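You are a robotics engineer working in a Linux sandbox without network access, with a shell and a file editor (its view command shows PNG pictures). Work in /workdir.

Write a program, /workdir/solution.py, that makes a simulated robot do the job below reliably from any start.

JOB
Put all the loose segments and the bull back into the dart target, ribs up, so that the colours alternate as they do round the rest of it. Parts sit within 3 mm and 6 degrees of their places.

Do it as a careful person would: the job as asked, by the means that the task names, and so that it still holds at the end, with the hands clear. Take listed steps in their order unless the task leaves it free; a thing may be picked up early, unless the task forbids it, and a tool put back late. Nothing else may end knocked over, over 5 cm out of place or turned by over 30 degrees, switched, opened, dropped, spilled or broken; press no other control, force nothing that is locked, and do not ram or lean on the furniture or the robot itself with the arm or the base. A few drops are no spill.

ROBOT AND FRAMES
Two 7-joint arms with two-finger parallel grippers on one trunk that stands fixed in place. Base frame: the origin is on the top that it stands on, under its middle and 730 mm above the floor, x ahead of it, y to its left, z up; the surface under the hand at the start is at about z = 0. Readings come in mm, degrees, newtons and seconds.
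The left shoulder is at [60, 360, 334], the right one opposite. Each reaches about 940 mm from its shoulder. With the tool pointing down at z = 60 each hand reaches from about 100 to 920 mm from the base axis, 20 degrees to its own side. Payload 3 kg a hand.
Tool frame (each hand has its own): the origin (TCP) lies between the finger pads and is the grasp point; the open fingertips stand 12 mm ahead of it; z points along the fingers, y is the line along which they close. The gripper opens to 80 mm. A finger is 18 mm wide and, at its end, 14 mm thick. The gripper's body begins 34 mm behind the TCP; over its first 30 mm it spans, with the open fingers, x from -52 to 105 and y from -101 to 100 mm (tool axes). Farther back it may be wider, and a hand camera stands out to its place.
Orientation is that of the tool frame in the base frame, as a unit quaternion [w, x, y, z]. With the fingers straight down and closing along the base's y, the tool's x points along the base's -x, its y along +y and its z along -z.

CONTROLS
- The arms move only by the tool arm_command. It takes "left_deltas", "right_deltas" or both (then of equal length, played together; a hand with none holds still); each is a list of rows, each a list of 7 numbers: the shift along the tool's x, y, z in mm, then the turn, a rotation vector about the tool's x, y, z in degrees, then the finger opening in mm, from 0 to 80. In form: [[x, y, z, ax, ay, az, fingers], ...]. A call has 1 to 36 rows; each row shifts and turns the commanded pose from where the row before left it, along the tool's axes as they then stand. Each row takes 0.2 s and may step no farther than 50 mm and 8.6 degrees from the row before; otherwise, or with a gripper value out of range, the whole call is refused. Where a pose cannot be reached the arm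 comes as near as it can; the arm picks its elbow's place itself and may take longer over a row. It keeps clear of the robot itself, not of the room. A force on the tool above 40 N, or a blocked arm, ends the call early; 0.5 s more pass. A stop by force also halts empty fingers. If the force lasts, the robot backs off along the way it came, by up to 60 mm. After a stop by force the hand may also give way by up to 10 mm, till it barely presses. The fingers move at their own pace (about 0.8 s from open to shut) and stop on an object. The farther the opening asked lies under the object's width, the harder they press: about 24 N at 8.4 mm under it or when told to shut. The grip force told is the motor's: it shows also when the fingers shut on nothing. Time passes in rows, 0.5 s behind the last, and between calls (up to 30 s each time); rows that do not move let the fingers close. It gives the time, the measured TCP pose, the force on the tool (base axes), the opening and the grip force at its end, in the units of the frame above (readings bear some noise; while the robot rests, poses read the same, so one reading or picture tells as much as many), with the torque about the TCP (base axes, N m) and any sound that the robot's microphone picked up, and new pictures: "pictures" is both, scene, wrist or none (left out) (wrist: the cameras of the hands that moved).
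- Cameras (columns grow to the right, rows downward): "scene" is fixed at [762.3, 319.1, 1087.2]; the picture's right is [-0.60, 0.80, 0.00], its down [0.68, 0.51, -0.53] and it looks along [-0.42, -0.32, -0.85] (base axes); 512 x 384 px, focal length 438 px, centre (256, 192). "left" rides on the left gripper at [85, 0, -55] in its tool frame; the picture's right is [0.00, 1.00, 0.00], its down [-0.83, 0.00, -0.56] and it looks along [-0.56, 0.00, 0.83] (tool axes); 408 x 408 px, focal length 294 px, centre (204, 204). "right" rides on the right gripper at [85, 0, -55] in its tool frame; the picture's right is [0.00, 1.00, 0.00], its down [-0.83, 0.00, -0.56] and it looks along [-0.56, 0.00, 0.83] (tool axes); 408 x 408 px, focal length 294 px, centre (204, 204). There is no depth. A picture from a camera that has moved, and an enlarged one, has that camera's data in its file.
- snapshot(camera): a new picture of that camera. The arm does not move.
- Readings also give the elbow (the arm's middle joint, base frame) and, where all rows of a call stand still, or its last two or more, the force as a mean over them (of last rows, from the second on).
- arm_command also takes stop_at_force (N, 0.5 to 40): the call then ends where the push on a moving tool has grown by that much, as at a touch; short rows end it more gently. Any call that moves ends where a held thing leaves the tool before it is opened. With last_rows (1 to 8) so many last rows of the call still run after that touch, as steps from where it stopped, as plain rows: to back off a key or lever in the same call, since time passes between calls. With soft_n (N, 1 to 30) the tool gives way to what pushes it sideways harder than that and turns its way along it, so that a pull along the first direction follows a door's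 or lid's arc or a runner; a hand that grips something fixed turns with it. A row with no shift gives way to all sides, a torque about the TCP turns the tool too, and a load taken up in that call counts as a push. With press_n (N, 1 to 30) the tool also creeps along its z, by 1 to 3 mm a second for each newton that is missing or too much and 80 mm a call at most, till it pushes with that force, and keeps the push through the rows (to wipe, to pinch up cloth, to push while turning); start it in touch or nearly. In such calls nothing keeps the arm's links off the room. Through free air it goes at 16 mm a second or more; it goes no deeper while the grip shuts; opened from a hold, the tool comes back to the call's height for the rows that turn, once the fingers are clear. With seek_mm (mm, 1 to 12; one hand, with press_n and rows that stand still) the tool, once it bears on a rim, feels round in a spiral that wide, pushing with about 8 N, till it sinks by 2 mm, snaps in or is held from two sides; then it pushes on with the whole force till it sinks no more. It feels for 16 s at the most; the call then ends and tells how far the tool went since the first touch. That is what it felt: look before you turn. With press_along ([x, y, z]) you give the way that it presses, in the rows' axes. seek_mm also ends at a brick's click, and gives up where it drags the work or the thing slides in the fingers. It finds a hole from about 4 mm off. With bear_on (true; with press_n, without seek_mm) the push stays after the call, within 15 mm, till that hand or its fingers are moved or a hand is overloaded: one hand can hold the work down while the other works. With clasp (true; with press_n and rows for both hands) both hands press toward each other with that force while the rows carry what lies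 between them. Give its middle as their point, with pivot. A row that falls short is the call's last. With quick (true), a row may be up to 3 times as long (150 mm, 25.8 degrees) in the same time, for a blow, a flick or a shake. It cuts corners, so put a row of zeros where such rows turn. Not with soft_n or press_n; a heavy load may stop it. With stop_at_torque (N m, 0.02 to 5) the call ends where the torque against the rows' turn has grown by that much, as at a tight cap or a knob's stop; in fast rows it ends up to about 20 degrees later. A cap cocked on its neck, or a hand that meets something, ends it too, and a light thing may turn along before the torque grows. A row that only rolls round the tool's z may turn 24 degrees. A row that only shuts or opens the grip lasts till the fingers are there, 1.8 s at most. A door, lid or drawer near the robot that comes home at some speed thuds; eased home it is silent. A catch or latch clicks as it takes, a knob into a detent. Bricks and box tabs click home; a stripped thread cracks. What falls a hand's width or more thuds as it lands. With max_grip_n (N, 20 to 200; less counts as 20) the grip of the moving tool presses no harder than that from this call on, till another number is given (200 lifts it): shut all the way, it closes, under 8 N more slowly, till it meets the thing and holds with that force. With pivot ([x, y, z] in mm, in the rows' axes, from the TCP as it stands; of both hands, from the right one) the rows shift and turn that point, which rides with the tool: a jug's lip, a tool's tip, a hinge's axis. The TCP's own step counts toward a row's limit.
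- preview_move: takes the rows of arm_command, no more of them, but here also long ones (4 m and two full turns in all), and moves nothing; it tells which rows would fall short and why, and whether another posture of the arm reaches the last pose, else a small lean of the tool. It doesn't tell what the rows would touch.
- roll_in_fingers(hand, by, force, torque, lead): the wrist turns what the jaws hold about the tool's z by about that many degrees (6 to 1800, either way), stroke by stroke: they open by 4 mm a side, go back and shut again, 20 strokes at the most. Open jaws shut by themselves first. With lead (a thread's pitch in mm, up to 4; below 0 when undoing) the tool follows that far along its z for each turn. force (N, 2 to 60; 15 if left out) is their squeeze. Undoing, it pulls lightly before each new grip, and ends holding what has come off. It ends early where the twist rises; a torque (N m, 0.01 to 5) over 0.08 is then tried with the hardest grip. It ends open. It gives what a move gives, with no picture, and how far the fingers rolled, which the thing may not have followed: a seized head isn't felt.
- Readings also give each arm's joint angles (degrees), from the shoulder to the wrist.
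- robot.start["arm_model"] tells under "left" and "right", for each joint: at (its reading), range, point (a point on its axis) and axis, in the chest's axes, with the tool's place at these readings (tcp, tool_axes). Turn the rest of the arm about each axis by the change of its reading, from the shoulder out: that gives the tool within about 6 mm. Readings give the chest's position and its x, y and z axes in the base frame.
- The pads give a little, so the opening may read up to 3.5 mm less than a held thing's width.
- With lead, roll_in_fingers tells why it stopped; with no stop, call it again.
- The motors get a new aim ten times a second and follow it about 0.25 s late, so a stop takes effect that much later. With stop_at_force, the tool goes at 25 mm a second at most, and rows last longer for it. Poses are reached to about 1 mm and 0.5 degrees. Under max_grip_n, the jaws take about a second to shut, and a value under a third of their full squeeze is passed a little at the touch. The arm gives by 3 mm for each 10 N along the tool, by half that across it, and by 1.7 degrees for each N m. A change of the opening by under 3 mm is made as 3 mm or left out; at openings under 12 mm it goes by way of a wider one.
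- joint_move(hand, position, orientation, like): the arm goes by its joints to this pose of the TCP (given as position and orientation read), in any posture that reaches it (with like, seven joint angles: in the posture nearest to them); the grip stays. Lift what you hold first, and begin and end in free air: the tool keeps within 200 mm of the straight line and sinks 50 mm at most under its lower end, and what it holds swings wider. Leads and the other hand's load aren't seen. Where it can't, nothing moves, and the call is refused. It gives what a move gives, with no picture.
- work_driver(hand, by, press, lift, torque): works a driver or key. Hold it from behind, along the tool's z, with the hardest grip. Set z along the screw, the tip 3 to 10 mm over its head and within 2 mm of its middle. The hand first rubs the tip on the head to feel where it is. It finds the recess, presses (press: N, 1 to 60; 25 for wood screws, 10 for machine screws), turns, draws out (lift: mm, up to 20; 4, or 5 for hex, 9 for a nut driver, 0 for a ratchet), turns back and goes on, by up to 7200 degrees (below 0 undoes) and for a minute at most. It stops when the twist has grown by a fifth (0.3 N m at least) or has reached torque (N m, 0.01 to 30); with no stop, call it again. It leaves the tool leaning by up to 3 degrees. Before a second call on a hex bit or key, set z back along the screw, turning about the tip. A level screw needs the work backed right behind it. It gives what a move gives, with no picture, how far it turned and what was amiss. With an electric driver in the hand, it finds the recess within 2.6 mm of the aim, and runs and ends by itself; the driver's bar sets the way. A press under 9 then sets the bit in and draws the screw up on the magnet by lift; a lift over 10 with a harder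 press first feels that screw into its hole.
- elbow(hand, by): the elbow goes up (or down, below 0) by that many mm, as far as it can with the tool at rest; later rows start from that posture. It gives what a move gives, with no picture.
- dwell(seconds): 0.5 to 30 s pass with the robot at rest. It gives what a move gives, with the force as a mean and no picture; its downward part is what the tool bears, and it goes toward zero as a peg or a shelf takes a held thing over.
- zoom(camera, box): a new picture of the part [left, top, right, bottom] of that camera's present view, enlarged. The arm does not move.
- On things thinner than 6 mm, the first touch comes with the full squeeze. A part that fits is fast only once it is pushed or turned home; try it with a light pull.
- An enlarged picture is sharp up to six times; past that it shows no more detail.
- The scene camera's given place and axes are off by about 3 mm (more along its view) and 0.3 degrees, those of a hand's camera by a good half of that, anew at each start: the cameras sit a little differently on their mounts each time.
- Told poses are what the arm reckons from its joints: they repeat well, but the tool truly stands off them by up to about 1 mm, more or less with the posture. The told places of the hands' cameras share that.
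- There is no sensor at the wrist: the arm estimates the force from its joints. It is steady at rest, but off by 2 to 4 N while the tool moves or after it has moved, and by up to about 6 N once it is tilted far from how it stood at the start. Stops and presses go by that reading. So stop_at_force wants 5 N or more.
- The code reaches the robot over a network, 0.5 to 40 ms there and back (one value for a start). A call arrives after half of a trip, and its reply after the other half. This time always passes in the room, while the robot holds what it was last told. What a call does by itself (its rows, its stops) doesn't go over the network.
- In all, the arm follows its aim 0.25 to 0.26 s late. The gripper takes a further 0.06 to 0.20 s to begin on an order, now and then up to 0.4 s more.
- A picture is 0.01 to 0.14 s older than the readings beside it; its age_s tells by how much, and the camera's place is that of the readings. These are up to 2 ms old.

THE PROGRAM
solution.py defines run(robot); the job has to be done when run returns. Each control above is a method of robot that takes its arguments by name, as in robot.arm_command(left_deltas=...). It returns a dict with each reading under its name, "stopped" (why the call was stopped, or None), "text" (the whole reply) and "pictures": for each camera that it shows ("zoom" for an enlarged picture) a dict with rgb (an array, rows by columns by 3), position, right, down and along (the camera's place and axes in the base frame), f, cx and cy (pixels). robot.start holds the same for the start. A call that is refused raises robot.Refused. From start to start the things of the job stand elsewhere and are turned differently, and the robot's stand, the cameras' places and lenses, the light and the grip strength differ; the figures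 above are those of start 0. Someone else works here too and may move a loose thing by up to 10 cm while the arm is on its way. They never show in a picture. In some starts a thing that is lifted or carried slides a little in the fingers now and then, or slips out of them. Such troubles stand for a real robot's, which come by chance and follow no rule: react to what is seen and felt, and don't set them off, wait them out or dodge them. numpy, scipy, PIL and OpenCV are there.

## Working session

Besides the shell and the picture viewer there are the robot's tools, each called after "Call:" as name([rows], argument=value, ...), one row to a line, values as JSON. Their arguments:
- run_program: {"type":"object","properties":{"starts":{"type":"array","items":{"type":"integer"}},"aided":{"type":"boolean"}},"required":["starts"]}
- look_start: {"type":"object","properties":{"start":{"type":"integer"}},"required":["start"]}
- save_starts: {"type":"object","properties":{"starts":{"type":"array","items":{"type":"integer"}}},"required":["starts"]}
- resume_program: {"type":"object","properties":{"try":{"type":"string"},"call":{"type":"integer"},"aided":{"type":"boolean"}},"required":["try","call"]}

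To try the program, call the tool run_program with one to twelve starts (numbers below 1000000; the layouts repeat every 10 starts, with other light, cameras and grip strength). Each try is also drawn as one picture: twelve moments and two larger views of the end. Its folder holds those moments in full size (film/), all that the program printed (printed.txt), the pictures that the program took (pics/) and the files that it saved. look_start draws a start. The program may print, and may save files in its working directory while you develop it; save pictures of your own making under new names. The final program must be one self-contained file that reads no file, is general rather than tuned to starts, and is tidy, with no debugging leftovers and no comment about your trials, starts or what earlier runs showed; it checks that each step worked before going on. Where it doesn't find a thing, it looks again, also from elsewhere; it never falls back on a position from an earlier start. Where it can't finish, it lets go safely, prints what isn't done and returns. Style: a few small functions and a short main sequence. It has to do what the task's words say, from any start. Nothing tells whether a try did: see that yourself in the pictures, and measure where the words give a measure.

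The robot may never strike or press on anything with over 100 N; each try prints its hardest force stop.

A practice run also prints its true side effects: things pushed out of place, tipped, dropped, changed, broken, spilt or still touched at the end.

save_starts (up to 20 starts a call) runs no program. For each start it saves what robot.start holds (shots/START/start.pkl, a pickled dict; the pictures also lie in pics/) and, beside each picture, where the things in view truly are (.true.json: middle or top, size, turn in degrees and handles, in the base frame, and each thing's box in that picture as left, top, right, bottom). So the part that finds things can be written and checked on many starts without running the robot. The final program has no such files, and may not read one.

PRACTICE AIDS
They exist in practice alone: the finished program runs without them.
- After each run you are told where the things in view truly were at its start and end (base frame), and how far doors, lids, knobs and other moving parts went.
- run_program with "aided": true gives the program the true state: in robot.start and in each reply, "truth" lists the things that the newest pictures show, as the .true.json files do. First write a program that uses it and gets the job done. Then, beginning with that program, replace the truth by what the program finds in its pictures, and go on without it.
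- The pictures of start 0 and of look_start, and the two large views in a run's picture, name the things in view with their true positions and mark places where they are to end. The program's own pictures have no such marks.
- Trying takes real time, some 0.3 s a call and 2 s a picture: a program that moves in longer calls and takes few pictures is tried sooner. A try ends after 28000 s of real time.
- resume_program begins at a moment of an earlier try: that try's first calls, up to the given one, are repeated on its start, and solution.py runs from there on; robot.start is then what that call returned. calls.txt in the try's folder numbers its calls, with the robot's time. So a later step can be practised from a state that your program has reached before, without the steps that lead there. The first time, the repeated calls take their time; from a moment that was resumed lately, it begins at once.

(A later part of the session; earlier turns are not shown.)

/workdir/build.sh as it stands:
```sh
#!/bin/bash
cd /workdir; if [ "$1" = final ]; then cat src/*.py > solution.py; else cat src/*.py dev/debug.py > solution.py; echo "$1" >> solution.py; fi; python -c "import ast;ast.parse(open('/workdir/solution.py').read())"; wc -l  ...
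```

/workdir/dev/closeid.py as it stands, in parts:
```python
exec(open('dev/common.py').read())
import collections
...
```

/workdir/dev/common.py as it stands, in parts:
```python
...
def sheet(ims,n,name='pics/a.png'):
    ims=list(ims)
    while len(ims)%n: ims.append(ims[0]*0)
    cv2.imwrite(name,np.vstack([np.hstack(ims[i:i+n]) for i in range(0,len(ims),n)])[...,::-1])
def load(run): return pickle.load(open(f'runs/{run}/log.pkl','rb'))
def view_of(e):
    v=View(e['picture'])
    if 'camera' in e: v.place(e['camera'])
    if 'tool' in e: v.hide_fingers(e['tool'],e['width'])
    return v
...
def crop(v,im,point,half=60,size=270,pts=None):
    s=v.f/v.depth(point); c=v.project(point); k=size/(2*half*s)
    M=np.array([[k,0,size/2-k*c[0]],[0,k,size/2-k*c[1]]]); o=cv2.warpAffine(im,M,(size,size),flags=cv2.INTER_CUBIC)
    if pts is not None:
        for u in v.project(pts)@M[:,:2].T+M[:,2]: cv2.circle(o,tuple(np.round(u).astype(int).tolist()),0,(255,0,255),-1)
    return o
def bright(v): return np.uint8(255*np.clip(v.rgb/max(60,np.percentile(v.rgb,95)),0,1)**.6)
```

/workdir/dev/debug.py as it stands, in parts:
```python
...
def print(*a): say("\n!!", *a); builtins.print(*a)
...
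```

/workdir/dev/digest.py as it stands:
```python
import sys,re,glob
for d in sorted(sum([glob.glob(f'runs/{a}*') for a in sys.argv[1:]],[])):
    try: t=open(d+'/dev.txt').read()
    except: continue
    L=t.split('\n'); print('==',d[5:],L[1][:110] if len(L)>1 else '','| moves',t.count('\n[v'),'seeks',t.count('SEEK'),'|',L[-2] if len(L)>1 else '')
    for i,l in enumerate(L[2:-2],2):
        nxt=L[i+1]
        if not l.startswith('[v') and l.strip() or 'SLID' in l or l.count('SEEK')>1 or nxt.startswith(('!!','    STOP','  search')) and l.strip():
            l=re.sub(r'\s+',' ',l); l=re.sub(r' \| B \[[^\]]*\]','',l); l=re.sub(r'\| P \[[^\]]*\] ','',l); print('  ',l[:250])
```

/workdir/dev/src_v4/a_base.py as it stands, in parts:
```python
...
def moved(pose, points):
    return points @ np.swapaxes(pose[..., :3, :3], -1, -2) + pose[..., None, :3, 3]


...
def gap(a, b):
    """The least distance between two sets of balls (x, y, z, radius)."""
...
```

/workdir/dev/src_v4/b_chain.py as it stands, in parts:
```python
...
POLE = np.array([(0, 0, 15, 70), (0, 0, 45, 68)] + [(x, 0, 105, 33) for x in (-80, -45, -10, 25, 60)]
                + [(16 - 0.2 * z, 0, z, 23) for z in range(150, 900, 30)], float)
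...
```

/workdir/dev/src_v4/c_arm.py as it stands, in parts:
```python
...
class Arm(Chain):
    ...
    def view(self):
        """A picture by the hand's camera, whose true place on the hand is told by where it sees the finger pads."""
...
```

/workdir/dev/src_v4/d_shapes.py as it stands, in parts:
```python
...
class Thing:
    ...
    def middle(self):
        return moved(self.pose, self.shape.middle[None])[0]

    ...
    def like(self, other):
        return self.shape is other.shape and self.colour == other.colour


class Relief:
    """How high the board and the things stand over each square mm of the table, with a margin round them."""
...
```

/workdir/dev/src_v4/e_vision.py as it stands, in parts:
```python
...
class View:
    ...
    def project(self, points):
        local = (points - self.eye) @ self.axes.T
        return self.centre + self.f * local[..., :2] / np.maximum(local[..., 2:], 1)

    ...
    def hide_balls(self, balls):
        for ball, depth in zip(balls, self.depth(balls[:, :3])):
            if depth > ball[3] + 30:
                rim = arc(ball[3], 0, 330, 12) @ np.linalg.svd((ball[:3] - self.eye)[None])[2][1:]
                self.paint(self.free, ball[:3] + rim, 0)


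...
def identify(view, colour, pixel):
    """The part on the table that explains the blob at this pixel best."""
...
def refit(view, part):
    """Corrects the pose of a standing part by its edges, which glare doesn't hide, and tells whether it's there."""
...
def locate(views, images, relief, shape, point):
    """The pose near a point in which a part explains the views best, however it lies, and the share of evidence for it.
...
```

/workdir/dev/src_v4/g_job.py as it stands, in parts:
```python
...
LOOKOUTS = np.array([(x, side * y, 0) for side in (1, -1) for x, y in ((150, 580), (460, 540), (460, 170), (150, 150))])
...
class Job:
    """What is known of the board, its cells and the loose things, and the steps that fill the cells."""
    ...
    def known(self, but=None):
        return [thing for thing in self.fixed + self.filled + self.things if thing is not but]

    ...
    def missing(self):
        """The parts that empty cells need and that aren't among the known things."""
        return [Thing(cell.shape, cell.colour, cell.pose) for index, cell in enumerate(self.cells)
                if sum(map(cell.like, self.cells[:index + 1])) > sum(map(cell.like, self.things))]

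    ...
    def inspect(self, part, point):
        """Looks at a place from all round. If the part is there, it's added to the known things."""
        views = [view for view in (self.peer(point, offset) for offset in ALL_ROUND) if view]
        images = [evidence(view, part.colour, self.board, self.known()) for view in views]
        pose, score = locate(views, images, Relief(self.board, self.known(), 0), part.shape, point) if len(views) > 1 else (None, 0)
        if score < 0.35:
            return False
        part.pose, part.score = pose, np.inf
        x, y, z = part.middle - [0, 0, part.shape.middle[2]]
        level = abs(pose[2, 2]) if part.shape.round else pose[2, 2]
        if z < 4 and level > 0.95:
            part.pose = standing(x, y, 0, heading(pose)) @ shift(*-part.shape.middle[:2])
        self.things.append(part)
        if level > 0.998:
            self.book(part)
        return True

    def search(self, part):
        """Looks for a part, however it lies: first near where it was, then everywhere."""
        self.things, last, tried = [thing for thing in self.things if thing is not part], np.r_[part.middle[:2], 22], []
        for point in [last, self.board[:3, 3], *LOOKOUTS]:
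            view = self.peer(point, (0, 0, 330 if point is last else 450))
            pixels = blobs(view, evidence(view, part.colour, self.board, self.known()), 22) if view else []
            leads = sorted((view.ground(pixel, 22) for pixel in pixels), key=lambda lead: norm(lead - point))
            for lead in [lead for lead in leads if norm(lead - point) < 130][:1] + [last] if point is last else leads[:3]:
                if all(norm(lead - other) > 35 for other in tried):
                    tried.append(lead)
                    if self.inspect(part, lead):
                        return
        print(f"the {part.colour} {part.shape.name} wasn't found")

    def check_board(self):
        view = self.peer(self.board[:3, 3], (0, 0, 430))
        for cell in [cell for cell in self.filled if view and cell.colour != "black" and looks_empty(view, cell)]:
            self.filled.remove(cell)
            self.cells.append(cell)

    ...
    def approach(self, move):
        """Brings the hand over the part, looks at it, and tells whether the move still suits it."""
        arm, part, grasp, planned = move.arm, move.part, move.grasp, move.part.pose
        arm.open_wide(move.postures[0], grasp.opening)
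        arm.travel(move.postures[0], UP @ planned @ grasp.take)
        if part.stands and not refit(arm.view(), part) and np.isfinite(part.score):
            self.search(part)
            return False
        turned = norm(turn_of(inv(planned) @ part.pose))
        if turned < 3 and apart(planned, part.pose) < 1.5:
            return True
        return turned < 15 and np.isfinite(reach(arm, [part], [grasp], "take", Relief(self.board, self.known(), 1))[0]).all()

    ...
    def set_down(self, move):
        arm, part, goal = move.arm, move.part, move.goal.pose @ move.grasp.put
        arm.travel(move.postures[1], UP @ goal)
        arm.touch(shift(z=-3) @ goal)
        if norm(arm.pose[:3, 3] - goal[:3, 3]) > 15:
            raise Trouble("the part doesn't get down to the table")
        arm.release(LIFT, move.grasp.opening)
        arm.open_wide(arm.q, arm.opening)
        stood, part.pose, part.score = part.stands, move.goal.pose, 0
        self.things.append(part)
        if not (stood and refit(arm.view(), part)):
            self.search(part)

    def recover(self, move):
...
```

```bash
cd /workdir; python - <<'E'
def sub(f,a,b):
    s=open(f).read(); assert s.count(a)==1,(f,a,s.count(a)); open(f,'w').write(s.replace(a,b))
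g='src/g_job.py'
sub(g,'''        """Looks for a part, however it lies: first near where it was, then everywhere."""
        self.things, last, tried = [thing for thing in self.things if thing is not part], np.r_[part.middle[:2], 22], []
''','''        """Looks for a part, however it lies: first near where it was, then everywhere.

        Things of its colour that fit no empty cell are forgotten, since one of them may be the part, mistaken.
        """
        self.things = [thing for thing in self.things
                       if thing is not part and (thing.colour != part.colour or any(map(thing.like, self.cells)))]
        last, tried = np.r_[part.middle[:2], 22], []
''')
sub(g,'''    def check_board(self):
''','''    def recheck(self, view, part):
        """Whether a close view bears out a standing part. If not, it's named anew or looked for."""
        seen = identify(view, part.colour, view.project(part.middle))
        if seen and seen.score > 0.5 and not seen.like(part):
            part.shape, part.pose = seen.shape, seen.pose
        elif refit(view, part) or np.isinf(part.score):
            return True
        else:
            self.search(part)
        return False

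    def check_board(self):
''')
sub(g,'''        if part.stands and not refit(arm.view(), part) and np.isfinite(part.score):
            self.search(part)
            return False
''','''        if part.stands and not self.recheck(arm.view(), part):
            return False
''')
sub(g,'''        if not (stood and refit(arm.view(), part)):
            self.search(part)
''','''        if stood:
            self.recheck(arm.view(), part)
        else:
            self.search(part)
''')
E
python dev/digest.py 029 | cut -c1-200 | grep -v "^    locate\|^    search\|INJECTED\|slipped out" | head -120
```

```text
== 029_start31 survey 10 views 18 parts 4 blocks [] | moves 37 seeks 4 | wall 901 cpu 273 robot 1947
   [v10 t60 c40] black wide segment at 433, -430 r y90 l26>26 w24/36 c3.7 -> [ 199.4 -116.3] refit [ 0. -0. -0.] .19 .30 .19 .29
    inspect [ 480.7 -416.2 22. ] True v 17 [ 484.8 -412.8 13. ] x,z [ 8.8 -4.8 0. ] [ 0. 0. 10.]
    inspect [ 338.2 -164.2 22. ] True v 28 [ 338. -170.4 36.4] x,z [-2.5 9.7 0.1] [ 0.2 -0. 10. ]
   [v28 t190 c124] yellow wide segment at 338, -170 r y90 l19>18 w53/65 c7.8 -> [ 485. -412.7] RELAY T0.7 T0.1 w51.4 T2.9
    inspect [ 483.8 -411.7 22. ] True v 34 [ 484.9 -413. 13. ] x,z [-0.1 10. 0. ] [ 0. 0. 10.]
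    inspect [ 287.2 -152. 22. ] True v 53 [ 293. -173.1 28.4] x,z [-9.2 -3.8 -0.5] [ 1.9 -5.6 8. ]
   [v53 t487 c286] black narrow segment at 280, -170 l y272 l30>-6 w24/38 c8.4 -> [374.9 144.3] RELAY T-0.1 T-0.2 w23.0 T3.4
    inspect [368.8 138.2 22. ] True v 59 [369. 133.5 13. ] x,z [5. 8.7 0. ] [ 0. 0. 10.]
    inspect [ 254.2 -286.4 22. ] True v 76 [ 253.4 -287.3 37.8] x,z [ 7.3 -6.8 0.1] [ 0. 0.3 10. ]
   [v76 t737 c439] green long ring segment at 254, -288 l y90 l-3>-2 w8/20 c4.6 -> [465.1 199.8] RELAY T0.2 T0.1 w7.0 T4.5
    inspect [466.3 199.4 22. ] True v 82 [466.4 200.8 13. ] x,z [ -0.1 -10. 0. ] [ 0. 0. 10.]
    inspect [ 419.4 -206.9 22. ] True v 99 [ 420.4 -205.9 34.9] x,z [-3.6 3. -8.8] [-6.2 6.3 4.7]
   [v99 t978 c571] green short ring segment at 428, -214 l y357 l-32>30 w33/46 c7.2 -> [465.1 199.8] RELAY T0.8 T0.6 w34.0 T4.7
    inspect [466.1 199. 22. ] True v 105 [466.5 199.2 13. ] x,z [-8.5 5.2 0. ] [ 0. 0. 10.]
    inspect [279.7 199.5 22. ] True v 124 [281. 204.1 8. ] x,z [-1. -0.4 9.9] [9.2 3.8 1.1]
   [v124 t1285 c752] red short ring segment at 269, 199 r y1 l50>-34 w35/47 c6.2 -> [369. 133.9] RELAY T0.4 T0.5 w34.0 T4.8
    inspect [369.8 134.4 22. ] True v 130 [370.2 135.1 13. ] x,z [4.8 8.8 0. ] [ 0. 0. 10.]
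   [v138 t1500 c871] black wide segment at 371, 135 l y180 l0>0 w8/20 c0.6 -> [ 214.1 -208.8] refit [0.4 0.5 0.1] .77 .35 .32 .33 T-0.2 w7.0 | P SLID [-0.3 -0.2 -4.2 -0.1 -0.2 0. ] 0.78 T0.8 T6.1
    inspect [ 223.4 -139.8 22. ] True v 151 [ 226.6 -141. 46.9] x,z [-9.8 2. 0.3] [ 0.3 0.3 10. ]
   [v151 t1639 c962] yellow wide segment at 226, -141 l y270 l-4>-2 w52/64 c3.9 -> [465.1 199.8] RELAY T-0.1 T-0.1 w51.4 T21.1
   !! yellow wide segment at 226, -141: the part doesn't get down to the table
    T54.6
    inspect [ 218. -141. 22.] True v 157 [ 220.9 -141.7 47.5] x,z [-9.8 2. 0.2] [ 0.3 0.3 10. ]
   [v157 t1732 c1012] yellow wide segment at 220, -142 l y0 l-1>-2 w47/60 c4.0 -> [465.1 199.8] RELAY T0.7 T-0.2 w46.6 T4.9
    inspect [465.7 199.1 22. ] True v 163 [464.6 199.9 13. ] x,z [10. 0.1 0. ] [ 0. 0. 10.]
== 029_start33 survey 10 views 19 parts 4 blocks ['black narrow segment at 138, -54 0.25'] | moves 37 seeks 2 | wall 878 cpu 280 robot 1837
    inspect [ 346. -175.5 22. ] True v 21 [ 350.3 -177. 41. ] x,z [-8.5 5.1 -1.3] [-0.4 1.9 9.8]
   [v21 t142 c98] yellow wide segment at 350, -179 r y86 l26>18 w53/65 c8.0 -> [ 400.1 -445.7] RELAY T-0.0 T0.3 w51.8 T3.3
    inspect [ 399.8 -445.3 22. ] True v 27 [ 400.8 -447. 13. ] x,z [5.1 8.6 0. ] [ 0. 0. 10.]
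   [v27 t204 c128] yellow wide segment at 401, -446 r y270 l-21>-21 w24/36 c1.9 -> [214.2 -72.2] refit [0. 0. 0.] .26 .17 .22 .21 T-0.4
   !! yellow wide segment at 401, -446: the fingers don't hold the part
    inspect [ 368.1 -482.5 22. ] True v 34 [ 367.5 -484.4 13. ] x,z [5. 8.6 0. ] [ 0. 0. 10.]
    inspect [ 313.6 -175.2 22. ] True v 51 [ 331. -173.3 31.6] x,z [-9.8 -1.4 1.6] [ 1.4 -9.9 -0.1]
   [v51 t430 c266] black narrow segment at 318, -162 r y88 l26>62 w41/53 c30.9 -> [ 400.1 -445.7] RELAY T0.5 T-0.4 w39.0 T3.0
    inspect [ 382.3 -454.9 22. ] True v 57 [ 383.9 -458.8 8.5] x,z [-1.4 9.8 1.6] [-9.9 -1.4 -0.1]
   [v57 t487 c298] black narrow segment at 395, -446 r y75 l-3>62 w43/56 c26.9 -> [ 400.1 -445.7] RELAY T-0.2 T-0.1 w41.4 T1.2
    inspect [ 398.4 -456.3 22. ] True v 63 [ 402.9 -460.8 13. ] x,z [ 0.6 10. 0. ] [ 0. 0. 10.]
    inspect [267.7 -41.7 22. ] True v 80 [270.2 -40.7 36.4] x,z [-6.7 7.4 0.3] [ 0.3 -0.1 10. ]
   [v80 t710 c430] green long ring segment at 269, -40 r y360 l4>2 w58/71 c6.5 -> [291.2 141.5] RELAY T0.2 T-9.0
   !! green long ring segment at 269, -40: what the fingers hold doesn't come loose
    inspect [269.9 -39.4 22. ] True v 86 [274. -38.7 36.4] x,z [-6.4 7.7 0.2] [ 0.1 -0.1 10. ]
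   [v86 t766 c454] green long ring segment at 273, -38 r y180 l1>2 w58/70 c5.8 -> [291.2 141.5] RELAY T0.6 T0.2 w57.3 T3.0
    inspect [290. 139.9 22. ] True v 92 [290.6 139.9 13. ] x,z [4.9 8.7 0. ] [ 0. 0. 10.]
    inspect [ 315. -136.2 22. ] True v 109 [ 318.3 -136.9 37.1] x,z [-3.5 0. 9.4] [ 4.4 -8.8 1.7]
   [v109 t1003 c597] green short ring segment at 312, -125 l y314 l43>-34 w30/44 c16.4 -> [291.3 139.2] RELAY T-0.3 T-0.3 w33.9 T1.6
    inspect [291.5 137. 22. ] True v 115 [291.6 137.4 13. ] x,z [10. 0.1 0. ] [ 0. 0. 10.]
    inspect [402.3 -11.2 22. ] True v 132 [401.6 -11.8 41. ] x,z [8.8 4.8 0.1] [-0.2 0.2 10. ]
   [v132 t1258 c746] red bull plug at 402, -12 r y117 l0>2 w16/28 c2.2 -> [398.1 132.3] RELAY T0.6 T0.5 w15.4 T2.8
    inspect [397.2 132. 22. ] True v 138 [398. 131.5 18. ] x,z [10. 1. 0.] [ 0. 0. 10.]
    inspect [ 252.5 -165.8 22. ] True v 161 [ 252.9 -164.9 37. ] x,z [-9.8 -1.7 0. ] [-0. 0.3 10. ]
   [v161 t1640 c955] red long ring segment at 252, -165 l y270 l5>6 w8/21 c4.7 -> [401. 129.4] RELAY T0.1 T-0.1 w7.2 T3.7
    inspect [401.7 129.7 22. ] True v 167 [402.2 129.5 13. ] x,z [-4.9 -8.7 0. ] [ 0. 0. 10.]
== 029_start36 survey 26 views 19 parts 4 blocks ['black narrow segment at 376, -421 0.35'] | moves 34 seeks 4 | wall 1005 cpu 309 robot 2163
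    inspect [ 351.3 -201.9 22. ] True v 37 [ 359.2 -210.5 36. ] x,z [-7.2 6.9 -0.4] [-0.1 0.4 10. ]
   [v37 t245 c154] yellow wide segment at 359, -211 r y89 l15>14 w52/65 c7.7 -> [ 485.4 -479.4] RELAY T1.1 T0.9 w51.4 T3.8
    inspect [ 485.8 -477.5 22. ] True v 43 [ 487.1 -478.3 13. ] x,z [5. 8.7 0. ] [ 0. 0. 10.]
    inspect [452.8 100.8 22. ] True v 61 [454.3 109.6 13. ] x,z [-2. -9.8 0. ] [ 0. 0. 10.]
   [v67 t556 c343] black narrow segment at 376, -421 r y270 l26>26 w24/36 c6.7 -> [ 330.2 -224.6] refit [ 0. -0. -0.] .18 .26 .18 .20
    inspect [ 277.9 -382.2 22. ] False v 74 x,z [ 9.9 -1.5 0. ] [ 0. 0. 10.]
    inspect [ 364.3 -419.7 22. ] False v 79 x,z [ 9.9 -1.5 0. ] [ 0. 0. 10.]
    inspect [238.1 -43.4 22. ] False v 85 x,z [ 9.9 -1.5 0. ] [ 0. 0. 10.]
    inspect [549.5 -33. 22. ] False v 90 x,z [ 9.9 -1.5 0. ] [ 0. 0. 10.]
    inspect [325. 72.7 22. ] False v 95 x,z [ 9.9 -1.5 0. ] [ 0. 0. 10.]
    inspect [156.5 439. 22. ] False v 99 x,z [ 9.9 -1.5 0. ] [ 0. 0. 10.]
    inspect [578.2 435.3 22. ] False v 105 x,z [ 9.9 -1.5 0. ] [ 0. 0. 10.]
    inspect [275.9 435.8 22. ] False v 109 x,z [ 9.9 -1.5 0. ] [ 0. 0. 10.]
    inspect [443.4 419.6 22. ] False v 115 x,z [ 9.9 -1.5 0. ] [ 0. 0. 10.]
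    inspect [ 37.6 -429.4 22. ] True v 119 [ 20.2 -419.4 15.6] x,z [ 9.3 -3.6 0.2] [3.4 8.9 3. ]
    inspect [362.3 -53. 22. ] True v 132 [361.7 -52.4 42.6] x,z [-1.7 -8. 5.7] [2.3 5.3 8.2]
   [v132 t986 c585] red long ring segment at 359, -60 r y358 l25>-10 w58/70 c5.0 -> [443.2 103.7] RELAY T-0.1 T-0.9 w56.9 T3.0
    inspect [443.8 102.8 22. ] True v 138 [443.9 104.1 13. ] x,z [-5. -8.7 0. ] [ 0. 0. 10.]
    inspect [ 232.4 -283.3 22. ] True v 159 [ 230.6 -282.6 29. ] x,z [-1.1 -2.7 -9.6] [-9. -3.8 2.1]
   [v159 t1314 c771] red long ring segment at 242, -278 l y142 l6>-38 w55/69 c20.1 -> [444.7 100.7] RELAY T-0.3 T-0.7 w54.2
    inspect [376.8 83. 22. ] True v 165 [374.8 82.7 13. ] x,z [-2.6 9.7 0. ] [ 0. 0. 10.]
    inspect [ 281.2 -171.9 22. ] True v 182 [ 280.1 -172.1 30.2] x,z [-5.7 1.7 -8.1] [-8.2 -1.6 5.4]
   [v182 t1548 c917] green short ring segment at 291, -170 l y20 l-10>46 w34/46 c9.8 -> [453.9 109.8] RELAY T0.7 T1.0 w32.5 T3.1
    inspect [453.7 110.1 22. ] True v 188 [454.5 110.5 13. ] x,z [-10. -0.5 0. ] [ 0. 0. 10.]
    inspect [ 328.3 -200.3 22. ] True v 207 [ 334. -199.9 46.3] x,z [-7.8 -6.2 0.1] [ 0.1 0. 10. ]
   [v207 t1810 c1084] black wide segment at 333, -200 l y270 l-2>-2 w52/64 c3.4 -> [444.7 100.7] RELAY T-0.1 T-0.4 w51.6 T2.4
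    inspect [445.2 101.3 22. ] True v 213 [444.2 100.5 13. ] x,z [5. 8.6 0. ] [ 0. 0. 10.]
   [v213 t1883 c1117] black wide segment at 444, 101 l y180 l0>0 w8/20 c0.1 -> [ 263.3 -258.5] refit [ 0.1 -0. -0. ] .88 .34 .29 .40 T0.6 w7.0 0.76 T0.1 T5.9
    inspect [ 296.3 -241.8 22. ] False v 223 x,z [-8.9 -4.5 0. ] [ 0. 0. 10.]
   !! the red short ring segment wasn't found
    inspect [ 296.3 -241.8 22. ] False v 239 x,z [-8.9 -4.5 0. ] [ 0. 0. 10.]
   !! the red short ring segment wasn't found
    inspect [ 296.3 -241.8 22. ] False v 255 x,z [-8.9 -4.5 0. ] [ 0. 0. 10.]
   !! the red short ring segment wasn't found
   !! not done: red short ring segment at 296, -242
== 029_start39 survey 10 views 18 parts 4 blocks [] | moves 39 seeks 3 | wall 863 cpu 249 robot 1892
   [v14 t99 c67] yellow wide segment at 287, -621 r y90 l26>26 w24/36 c2.2 -> [ 265.1 -120.3] refit [0.8 0.5 0.6] .93 .43 .38 .39 T0.9
   !! yellow wide segment at 288, -620: the fingers don't hold the part
    inspect [ 361. -590.9 22. ] True v 21 [ 362.5 -590.5 13. ] x,z [9.6 2.8 0. ] [ 0. 0. 10.]
    inspect [ 306.9 -151.7 22. ] True v 29 [ 307.9 -150.7 35.2] x,z [-8.7 4.9 0.5] [ 0.6 0.1 10. ]
   [v29 t192 c126] yellow wide segment at 307, -151 r y91 l16>14 w52/65 c7.6 -> [ 519.1 -444.4] RELAY T0.4 T-0.1 w51.7 T2.9
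    inspect [ 517.8 -442.8 22. ] True v 35 [ 518.8 -444.2 13. ] x,z [5. 8.7 0. ] [ 0. 0. 10.]
    inspect [ 389.1 -317.9 22. ] True v 52 [ 415.2 -321.3 39.8] x,z [-9.9 0.9 1.1] [ 0.4 -5.9 8.1]
   [v52 t419 c261] black narrow segment at 403, -313 r y87 l-33>2 w24/37 c10.7 -> [ 519.1 -444.4] RELAY T-0.3 T-0.3 w23.1 T3.3
    inspect [ 514.9 -451.1 22. ] True v 58 [ 519.2 -456.5 13. ] x,z [ 0. 10. 0.] [ 0. 0. 10.]
   [v64 t551 c336] black narrow segment at 216, 309 r y180 l-14>-14 w21/33 c7.4 -> [145.3 17.7] RELAY refit [-6.9 -0.5 -0.2] .67 .10 .18 .08 T0.2 w19.8 T2.8 refit [-0. 0. -0.] .37 .11 .24 .09
    inspect [146.3 20.2 22. ] True v 72 [151.8 27.8 13. ] x,z [-5.1 -8.6 0. ] [ 0. 0. 10.]
    inspect [ 292.1 -124.3 22. ] True v 83 [ 291.9 -123.8 36.1] x,z [-10. 0.3 -0.1] [-0.1 -0.1 10. ]
   [v83 t707 c434] red long ring segment at 291, -124 l y270 l-1>-2 w8/20 c3.7 -> [453.9 184.2] RELAY T0.1 T0.2 w7.2 T3.0
    inspect [453.5 183.9 22. ] True v 89 [454.7 184. 13. ] x,z [ 0.1 10. 0. ] [ 0. 0. 10.]
    inspect [ 231. -276. 22.] True v 110 [ 227.9 -276.8 28.5] x,z [-1.6 -1.7 -9.7] [-9. -3.9 2.2]
   [v110 t1031 c616] red long ring segment at 239, -272 l y170 l6>-38 w56/68 c21.4 -> [392.8 89.7] RELAY T-0.4 T-0.3 w54.9
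    inspect [325.2 170.4 22. ] True v 116 [324. 175.4 7.9] x,z [ 0.3 0.8 -10. ] [6.2 7.8 0.8]
   [v116 t1092 c646] red long ring segment at 316, 165 r y164 l50>-34 w58/70 c7.0 -> [392.8 89.7] RELAY T0.5 T0.3 w56.3 T3.8
    inspect [394.8 90.9 22. ] True v 122 [395.5 91.2 13. ] x,z [-5.2 -8.5 0. ] [ 0. 0. 10.]
   [v131 t1311 c764] green short ring segment at 332, 181 l y90 l26>26 w8/20 c2.8 -> [ 286.4 -207.1] refit [0. 0. 0.] .04 .02 .05 .02
    inspect [282.8 235.7 22. ] True v 138 [281.9 237.4 13. ] x,z [-9.9 -1.3 0. ] [ 0. 0. 10.]
    inspect [ 276.8 -194.6 22. ] True v 146 [ 274.3 -195.4 31.6] x,z [-1.7 0. -9.9] [-9.9 -0.2 1.7]
   [v146 t1414 c835] green short ring segment at 287, -195 l y2 l-22>50 w34/47 c9.1 -> [392.8 89.7] RELAY T0.3 T-0.3 w33.4 T3.5
    inspect [394.9 91.1 22. ] True v 152 [395.9 90.8 13. ] x,z [-8.7 -5. 0. ] [ 0. 0. 10.]
    inspect [ 433.1 -158.7 22. ] True v 171 [ 433.3 -159.2 41.2] x,z [-5.2 8.6 0.4] [ 0.3 -0.3 10. ]
   [v171 t1682 c991] red bull plug at 433, -159 l y198 l0>2 w16/28 c2.4 -> [392.9 87.2] RELAY T0.8 T0.3 w15.3 T1.5
    inspect [391.9 88.8 22. ] True v 177 [392.6 88.6 18. ] x,z [10. 0.7 0. ] [ 0. 0. 10.]
```

```bash
cd /workdir; awk '$1>=962 && $1<=996' runs/029_start31/calls_dev.txt | cut -c1-250 | sed 's/q \[[^]]*\]//'
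```

```text
963 1653.0 r joint_move {} goal [ 411.6 -283.   275.9   46.5 -168.8    7.6] miss [0.2 0.1 0.2] 0.2  F [-0.2, 0.0, 1.8] w 79.8 
964 1655.5 r joint_move {} goal [ 359.2 -580.1  425.2   34.3  176.5    0.7] miss [0.5 0.2 0. ] 0.2  F [0.5, -0.5, 1.2] w 79.8 
965 1656.9 l joint_move {} goal [497.7 321.2 401.6  31.5 171.4   7.4] miss [ 1.1 -1.6 -0.4] 0.4  F [2.3, 0.5, 2.7] w 80.0 
966 1659.0 l joint_move {} goal [450.4  29.2 274.2  92.  148.    4.8] miss [-0.2  1.3 -0.1] 0.2  F [2.7, -0.6, 1.9] w 80.0 
967 1660.5 l joint_move {} goal [ 226.1 -141.3   95.8  138.   113.1   -6.4] miss [-0.3  1.2  0.3] 0.3  F [1.3, 0.0, 1.9] w 80.0 
968 1662.4 l arm_command {} goal [ 226.1 -141.3   95.8  138.   113.1   -6.4] miss [-0.2 -0.   0.1] 0.3  F [1.5, 0.2, 1.4] w 64.0 
969 1666.3 l arm_command {'stop_at_force': 5} goal [ 226.1 -141.3   47.8  138.   113.1   -6.4] miss [ 0.4 -0.6 -0.1] 0.3  F [2.8, 0.2, 3.5] w 64.0 
970 1667.9 l arm_command {} goal [ 226.1 -141.3   47.8  138.   113.1   -6.4] miss [ 0.4 -0.7  0. ] 0.3  F [2.2, 0.0, 3.0] w 51.7 
971 1668.6 l arm_command {} goal [ 226.1 -141.3   47.8  138.   113.1   -6.4] miss [ 0.4 -0.7  0. ] 0.3  F [2.3, 0.0, 3.0] w 51.7 
972 1669.9 l arm_command {'stop_at_force': 5} goal [ 226.1 -141.3   56.8  138.   113.1   -6.4] miss [ 0.2 -0.3 -0.1] 0.3  F [3.5, -0.1, 0.8] w 51.7 
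973 1670.8 l arm_command {} goal [ 226.1 -141.3   95.8  138.   113.1   -6.4] miss [-0.2 -0.1  0.6] 0.3  F [3.4, -0.3, 0.2] w 51.4 
974 1673.0 l joint_move {} goal [391.5   9.   77.8 168.4  60.1  -2.6] miss [ 0.3 -0.1  0.4] 0.4  F [2.0, 0.6, -0.2] w 51.1 
975 1675.2 l joint_move {} goal [464.8 199.6  61.9 180.    0.   -3.1] miss [-0.2  0.1  0.4] 0.3  F [1.6, 0.6, 1.2] w 51.1 
976 1678.2 l arm_command {'stop_at_force': 5} goal [464.8 199.6  10.9 180.    0.   -3.1] miss [-0.2 -0.5 21.6] 0.1  F [2.0, 0.5, 2.6] w 51.1 stopped in row 12 (left hand): the force on the tool chan
977 1679.2 l arm_command {'stop_at_force': 5} goal [464.8 199.6  10.9 180.    0.   -3.1] miss [ 0.3 -0.1 21.1] 0.1  F [2.0, -0.1, 3.0] w 51.1 stopped in row 3 (left hand): the force on the tool chan
978 1680.1 l arm_command {} goal [465.1 199.5  61.9 180.   -0.2  -3.2] miss [-0.6  0.2  0.3] 0.0  F [0.9, -2.0, -0.5] w 51.1 
979 1682.2 l joint_move {} goal [391.5   9.4  77.8 168.3  60.2  -2.4] miss [-0.  -0.2 -0.1] 0.4  F [2.3, 1.0, 0.5] w 51.1 
980 1684.4 l joint_move {} goal [ 226.1 -141.3   95.8  138.   113.1   -6.4] miss [-0.2 -0.1 -0.2] 0.4  F [4.1, 1.0, 1.5] w 51.1 
981 1687.1 l arm_command {'stop_at_force': 5} goal [ 225.9 -141.4   12.1  138.   112.7   -6.1] miss [ 0.3  0.1 55.6] 0.0  F [3.5, 0.6, 1.7] w 51.1 stopped in row 11 (left hand): the force on the tool chang
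982 1688.2 l arm_command {'stop_at_force': 5} goal [ 225.9 -141.4   12.1  138.   112.7   -6.1] miss [ 0.2  0.  54.6] 0.2  F [3.5, -0.1, 0.3] w 51.1 stopped in row 3 (left hand): the force on the tool chang
983 1689.5 l arm_command {} goal [ 226.1 -141.4   66.7  138.3  112.6   -6.1] miss [0.1 0.  0.1] 0.0  F [3.7, -0.1, 0.5] w 58.1 
984 1690.5 l arm_command {} goal [ 226.2 -141.4  110.1  138.3  112.6   -6.1] miss [0.1 0.2 0.8] 0.1  F [1.8, 1.0, 1.6] w 58.1 
985 1691.4 l arm_command {} goal [ 226.2 -141.4  110.1  138.3  112.6   -6.1] miss [0.1 0.2 0.7] 0.1  F [1.7, 1.1, 1.7] w 80.0 
986 1693.1 l joint_move {} goal [444.3  29.4 289.1  92.1 147.6   5.1] miss [-0.5  0.4  0.3] 0.2  F [2.6, -0.1, 1.1] w 80.0 
987 1694.6 l joint_move {} goal [490.9 320.2 411.2  31.6 171.    7.6] miss [-0.4  0.5  0.2] 0.1  F [2.6, 1.3, 0.5] w 80.0 
988 1696.7 l joint_move {} goal [359.2 580.1 425.2 -34.3 176.5  -0.7] miss [ 0.8 -0.7  0. ] 0.1  F [5.0, 0.0, 0.4] w 80.0 
989 1698.8 r joint_move {} goal [ 397.7 -303.5  383.1   28.3 -165.5   13.8] miss [-0.2 -0.8 -0.1] 0.1  F [0.3, -0.1, 0.9] w 79.8 
990 1700.9 r joint_move {} goal [ 246.4 -106.8  258.9   74.5 -129.    22.8] miss [-0.2 -1.1 -0.1] 0.2  F [0.5, -0.8, 1.2] w 79.8 
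992 1703.1 r joint_move {} goal [ 237.8 -106.6  128.9   74.5 -129.    22.8] miss [ 0.2 -0.2  0.5] 0.2  F [0.7, -1.8, 1.2] w 79.8 
994 1704.7 r joint_move {} goal [ 289.1 -141.   101.4   -0.  -126.    -0. ] miss [-0.3 -0.1  0.2] 0.5  F [-1.4, -2.5, 1.1] w 79.8 
996 1706.2 r joint_move {} goal [ 253.1 -112.5   97.    44.6 -121.1   21. ] miss [ 0.1  0.  -0.1] 0.3  F [-0.2, -5.1, 2.0] w 79.8 
```

```bash
cd /workdir; grep -B1 "37.6 -429.4" runs/029_start36/dev.txt | cut -c1-200; python - <<'E'
exec(open('dev/common.py').read())
LOG=load('029_start36'); ims=[]
class R: start=pickle.load(open('shots/6/start.pkl','rb'))
j=Job(R); balls=np.vstack([j.arms[0].foot,j.arms[1].foot,POLE])
for ks,P in ((range(114,119),np.array([20,-419,15.])),([15,66,67,74,75],np.array([364,-420,13.]))):
  for k in ks:
    v=view_of(LOG[k]); v.hide_balls(balls)
    im=bright(v).copy(); im[v.free==0]=(im[v.free==0]*.7+np.array([0,0,70])).astype(np.uint8)
    im=crop(v,im,P,80,260); cv2.circle(im,(130,130),3,(255,0,255),1); cv2.putText(im,f"{k} {v.eye.round()} ",(2,12),0,.35,(255,0,255),1); ims.append(im)
sheet(ims,5)
E
```

```text
   locate 2 views 0.61
   inspect [  37.6 -429.4   22. ] True v 119 [  20.2 -419.4   15.6] x,z [ 9.3 -3.6  0.2] [3.4 8.9 3. ]
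```

View /workdir/pics/a.png

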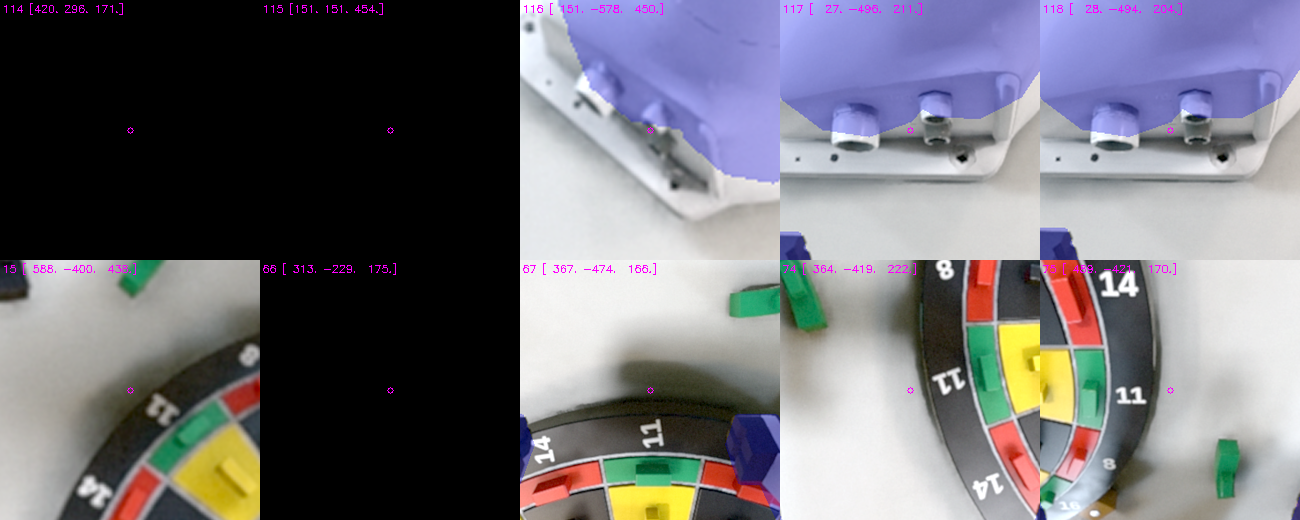

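```bash
cd /workdir; python - <<'E'
def sub(f,a,b):
    s=open(f).read(); assert s.count(a)==1,(f,a,s.count(a)); open(f,'w').write(s.replace(a,b))
g='src/g_job.py'
sub(g,'''        pose, score = locate(views, images, Relief(self.board, self.known(), 0), part.shape, point) if len(views) > 1 else (None, 0)
        if score < 0.35:
            return False
        part.pose, part.score = pose, np.inf
''','''        if len(views) < 2:
            return False
        pose, score = locate(views, images, Relief(self.board, self.known(), 0), part.shape, point)
        middle = np.c_[moved(pose, part.shape.middle[None]), 0]
        if score < 0.35 or min(gap(middle, arm.foot) for arm in self.arms) < 15:
            return False
        part.pose, part.score = pose, np.inf
''')
sub(g,'''        """Looks for a part, however it lies: first near where it was, then everywhere.
''','''        """Looks for a part, however it lies: first near where it was, then, if a cell lacks it, everywhere.
''')
sub(g,'''        for point in [last, self.board[:3, 3], *LOOKOUTS]:
''','''        for point in [last, self.board[:3, 3], *LOOKOUTS] if any(map(part.like, self.missing())) else [last]:
''')
sub(g,'''                        return
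        print(f"the {part.colour} {part.shape.name} wasn't found")
''','''                        return
''')
E
./build.sh "CAP=1800"
```

```text
1508 solution.py
```

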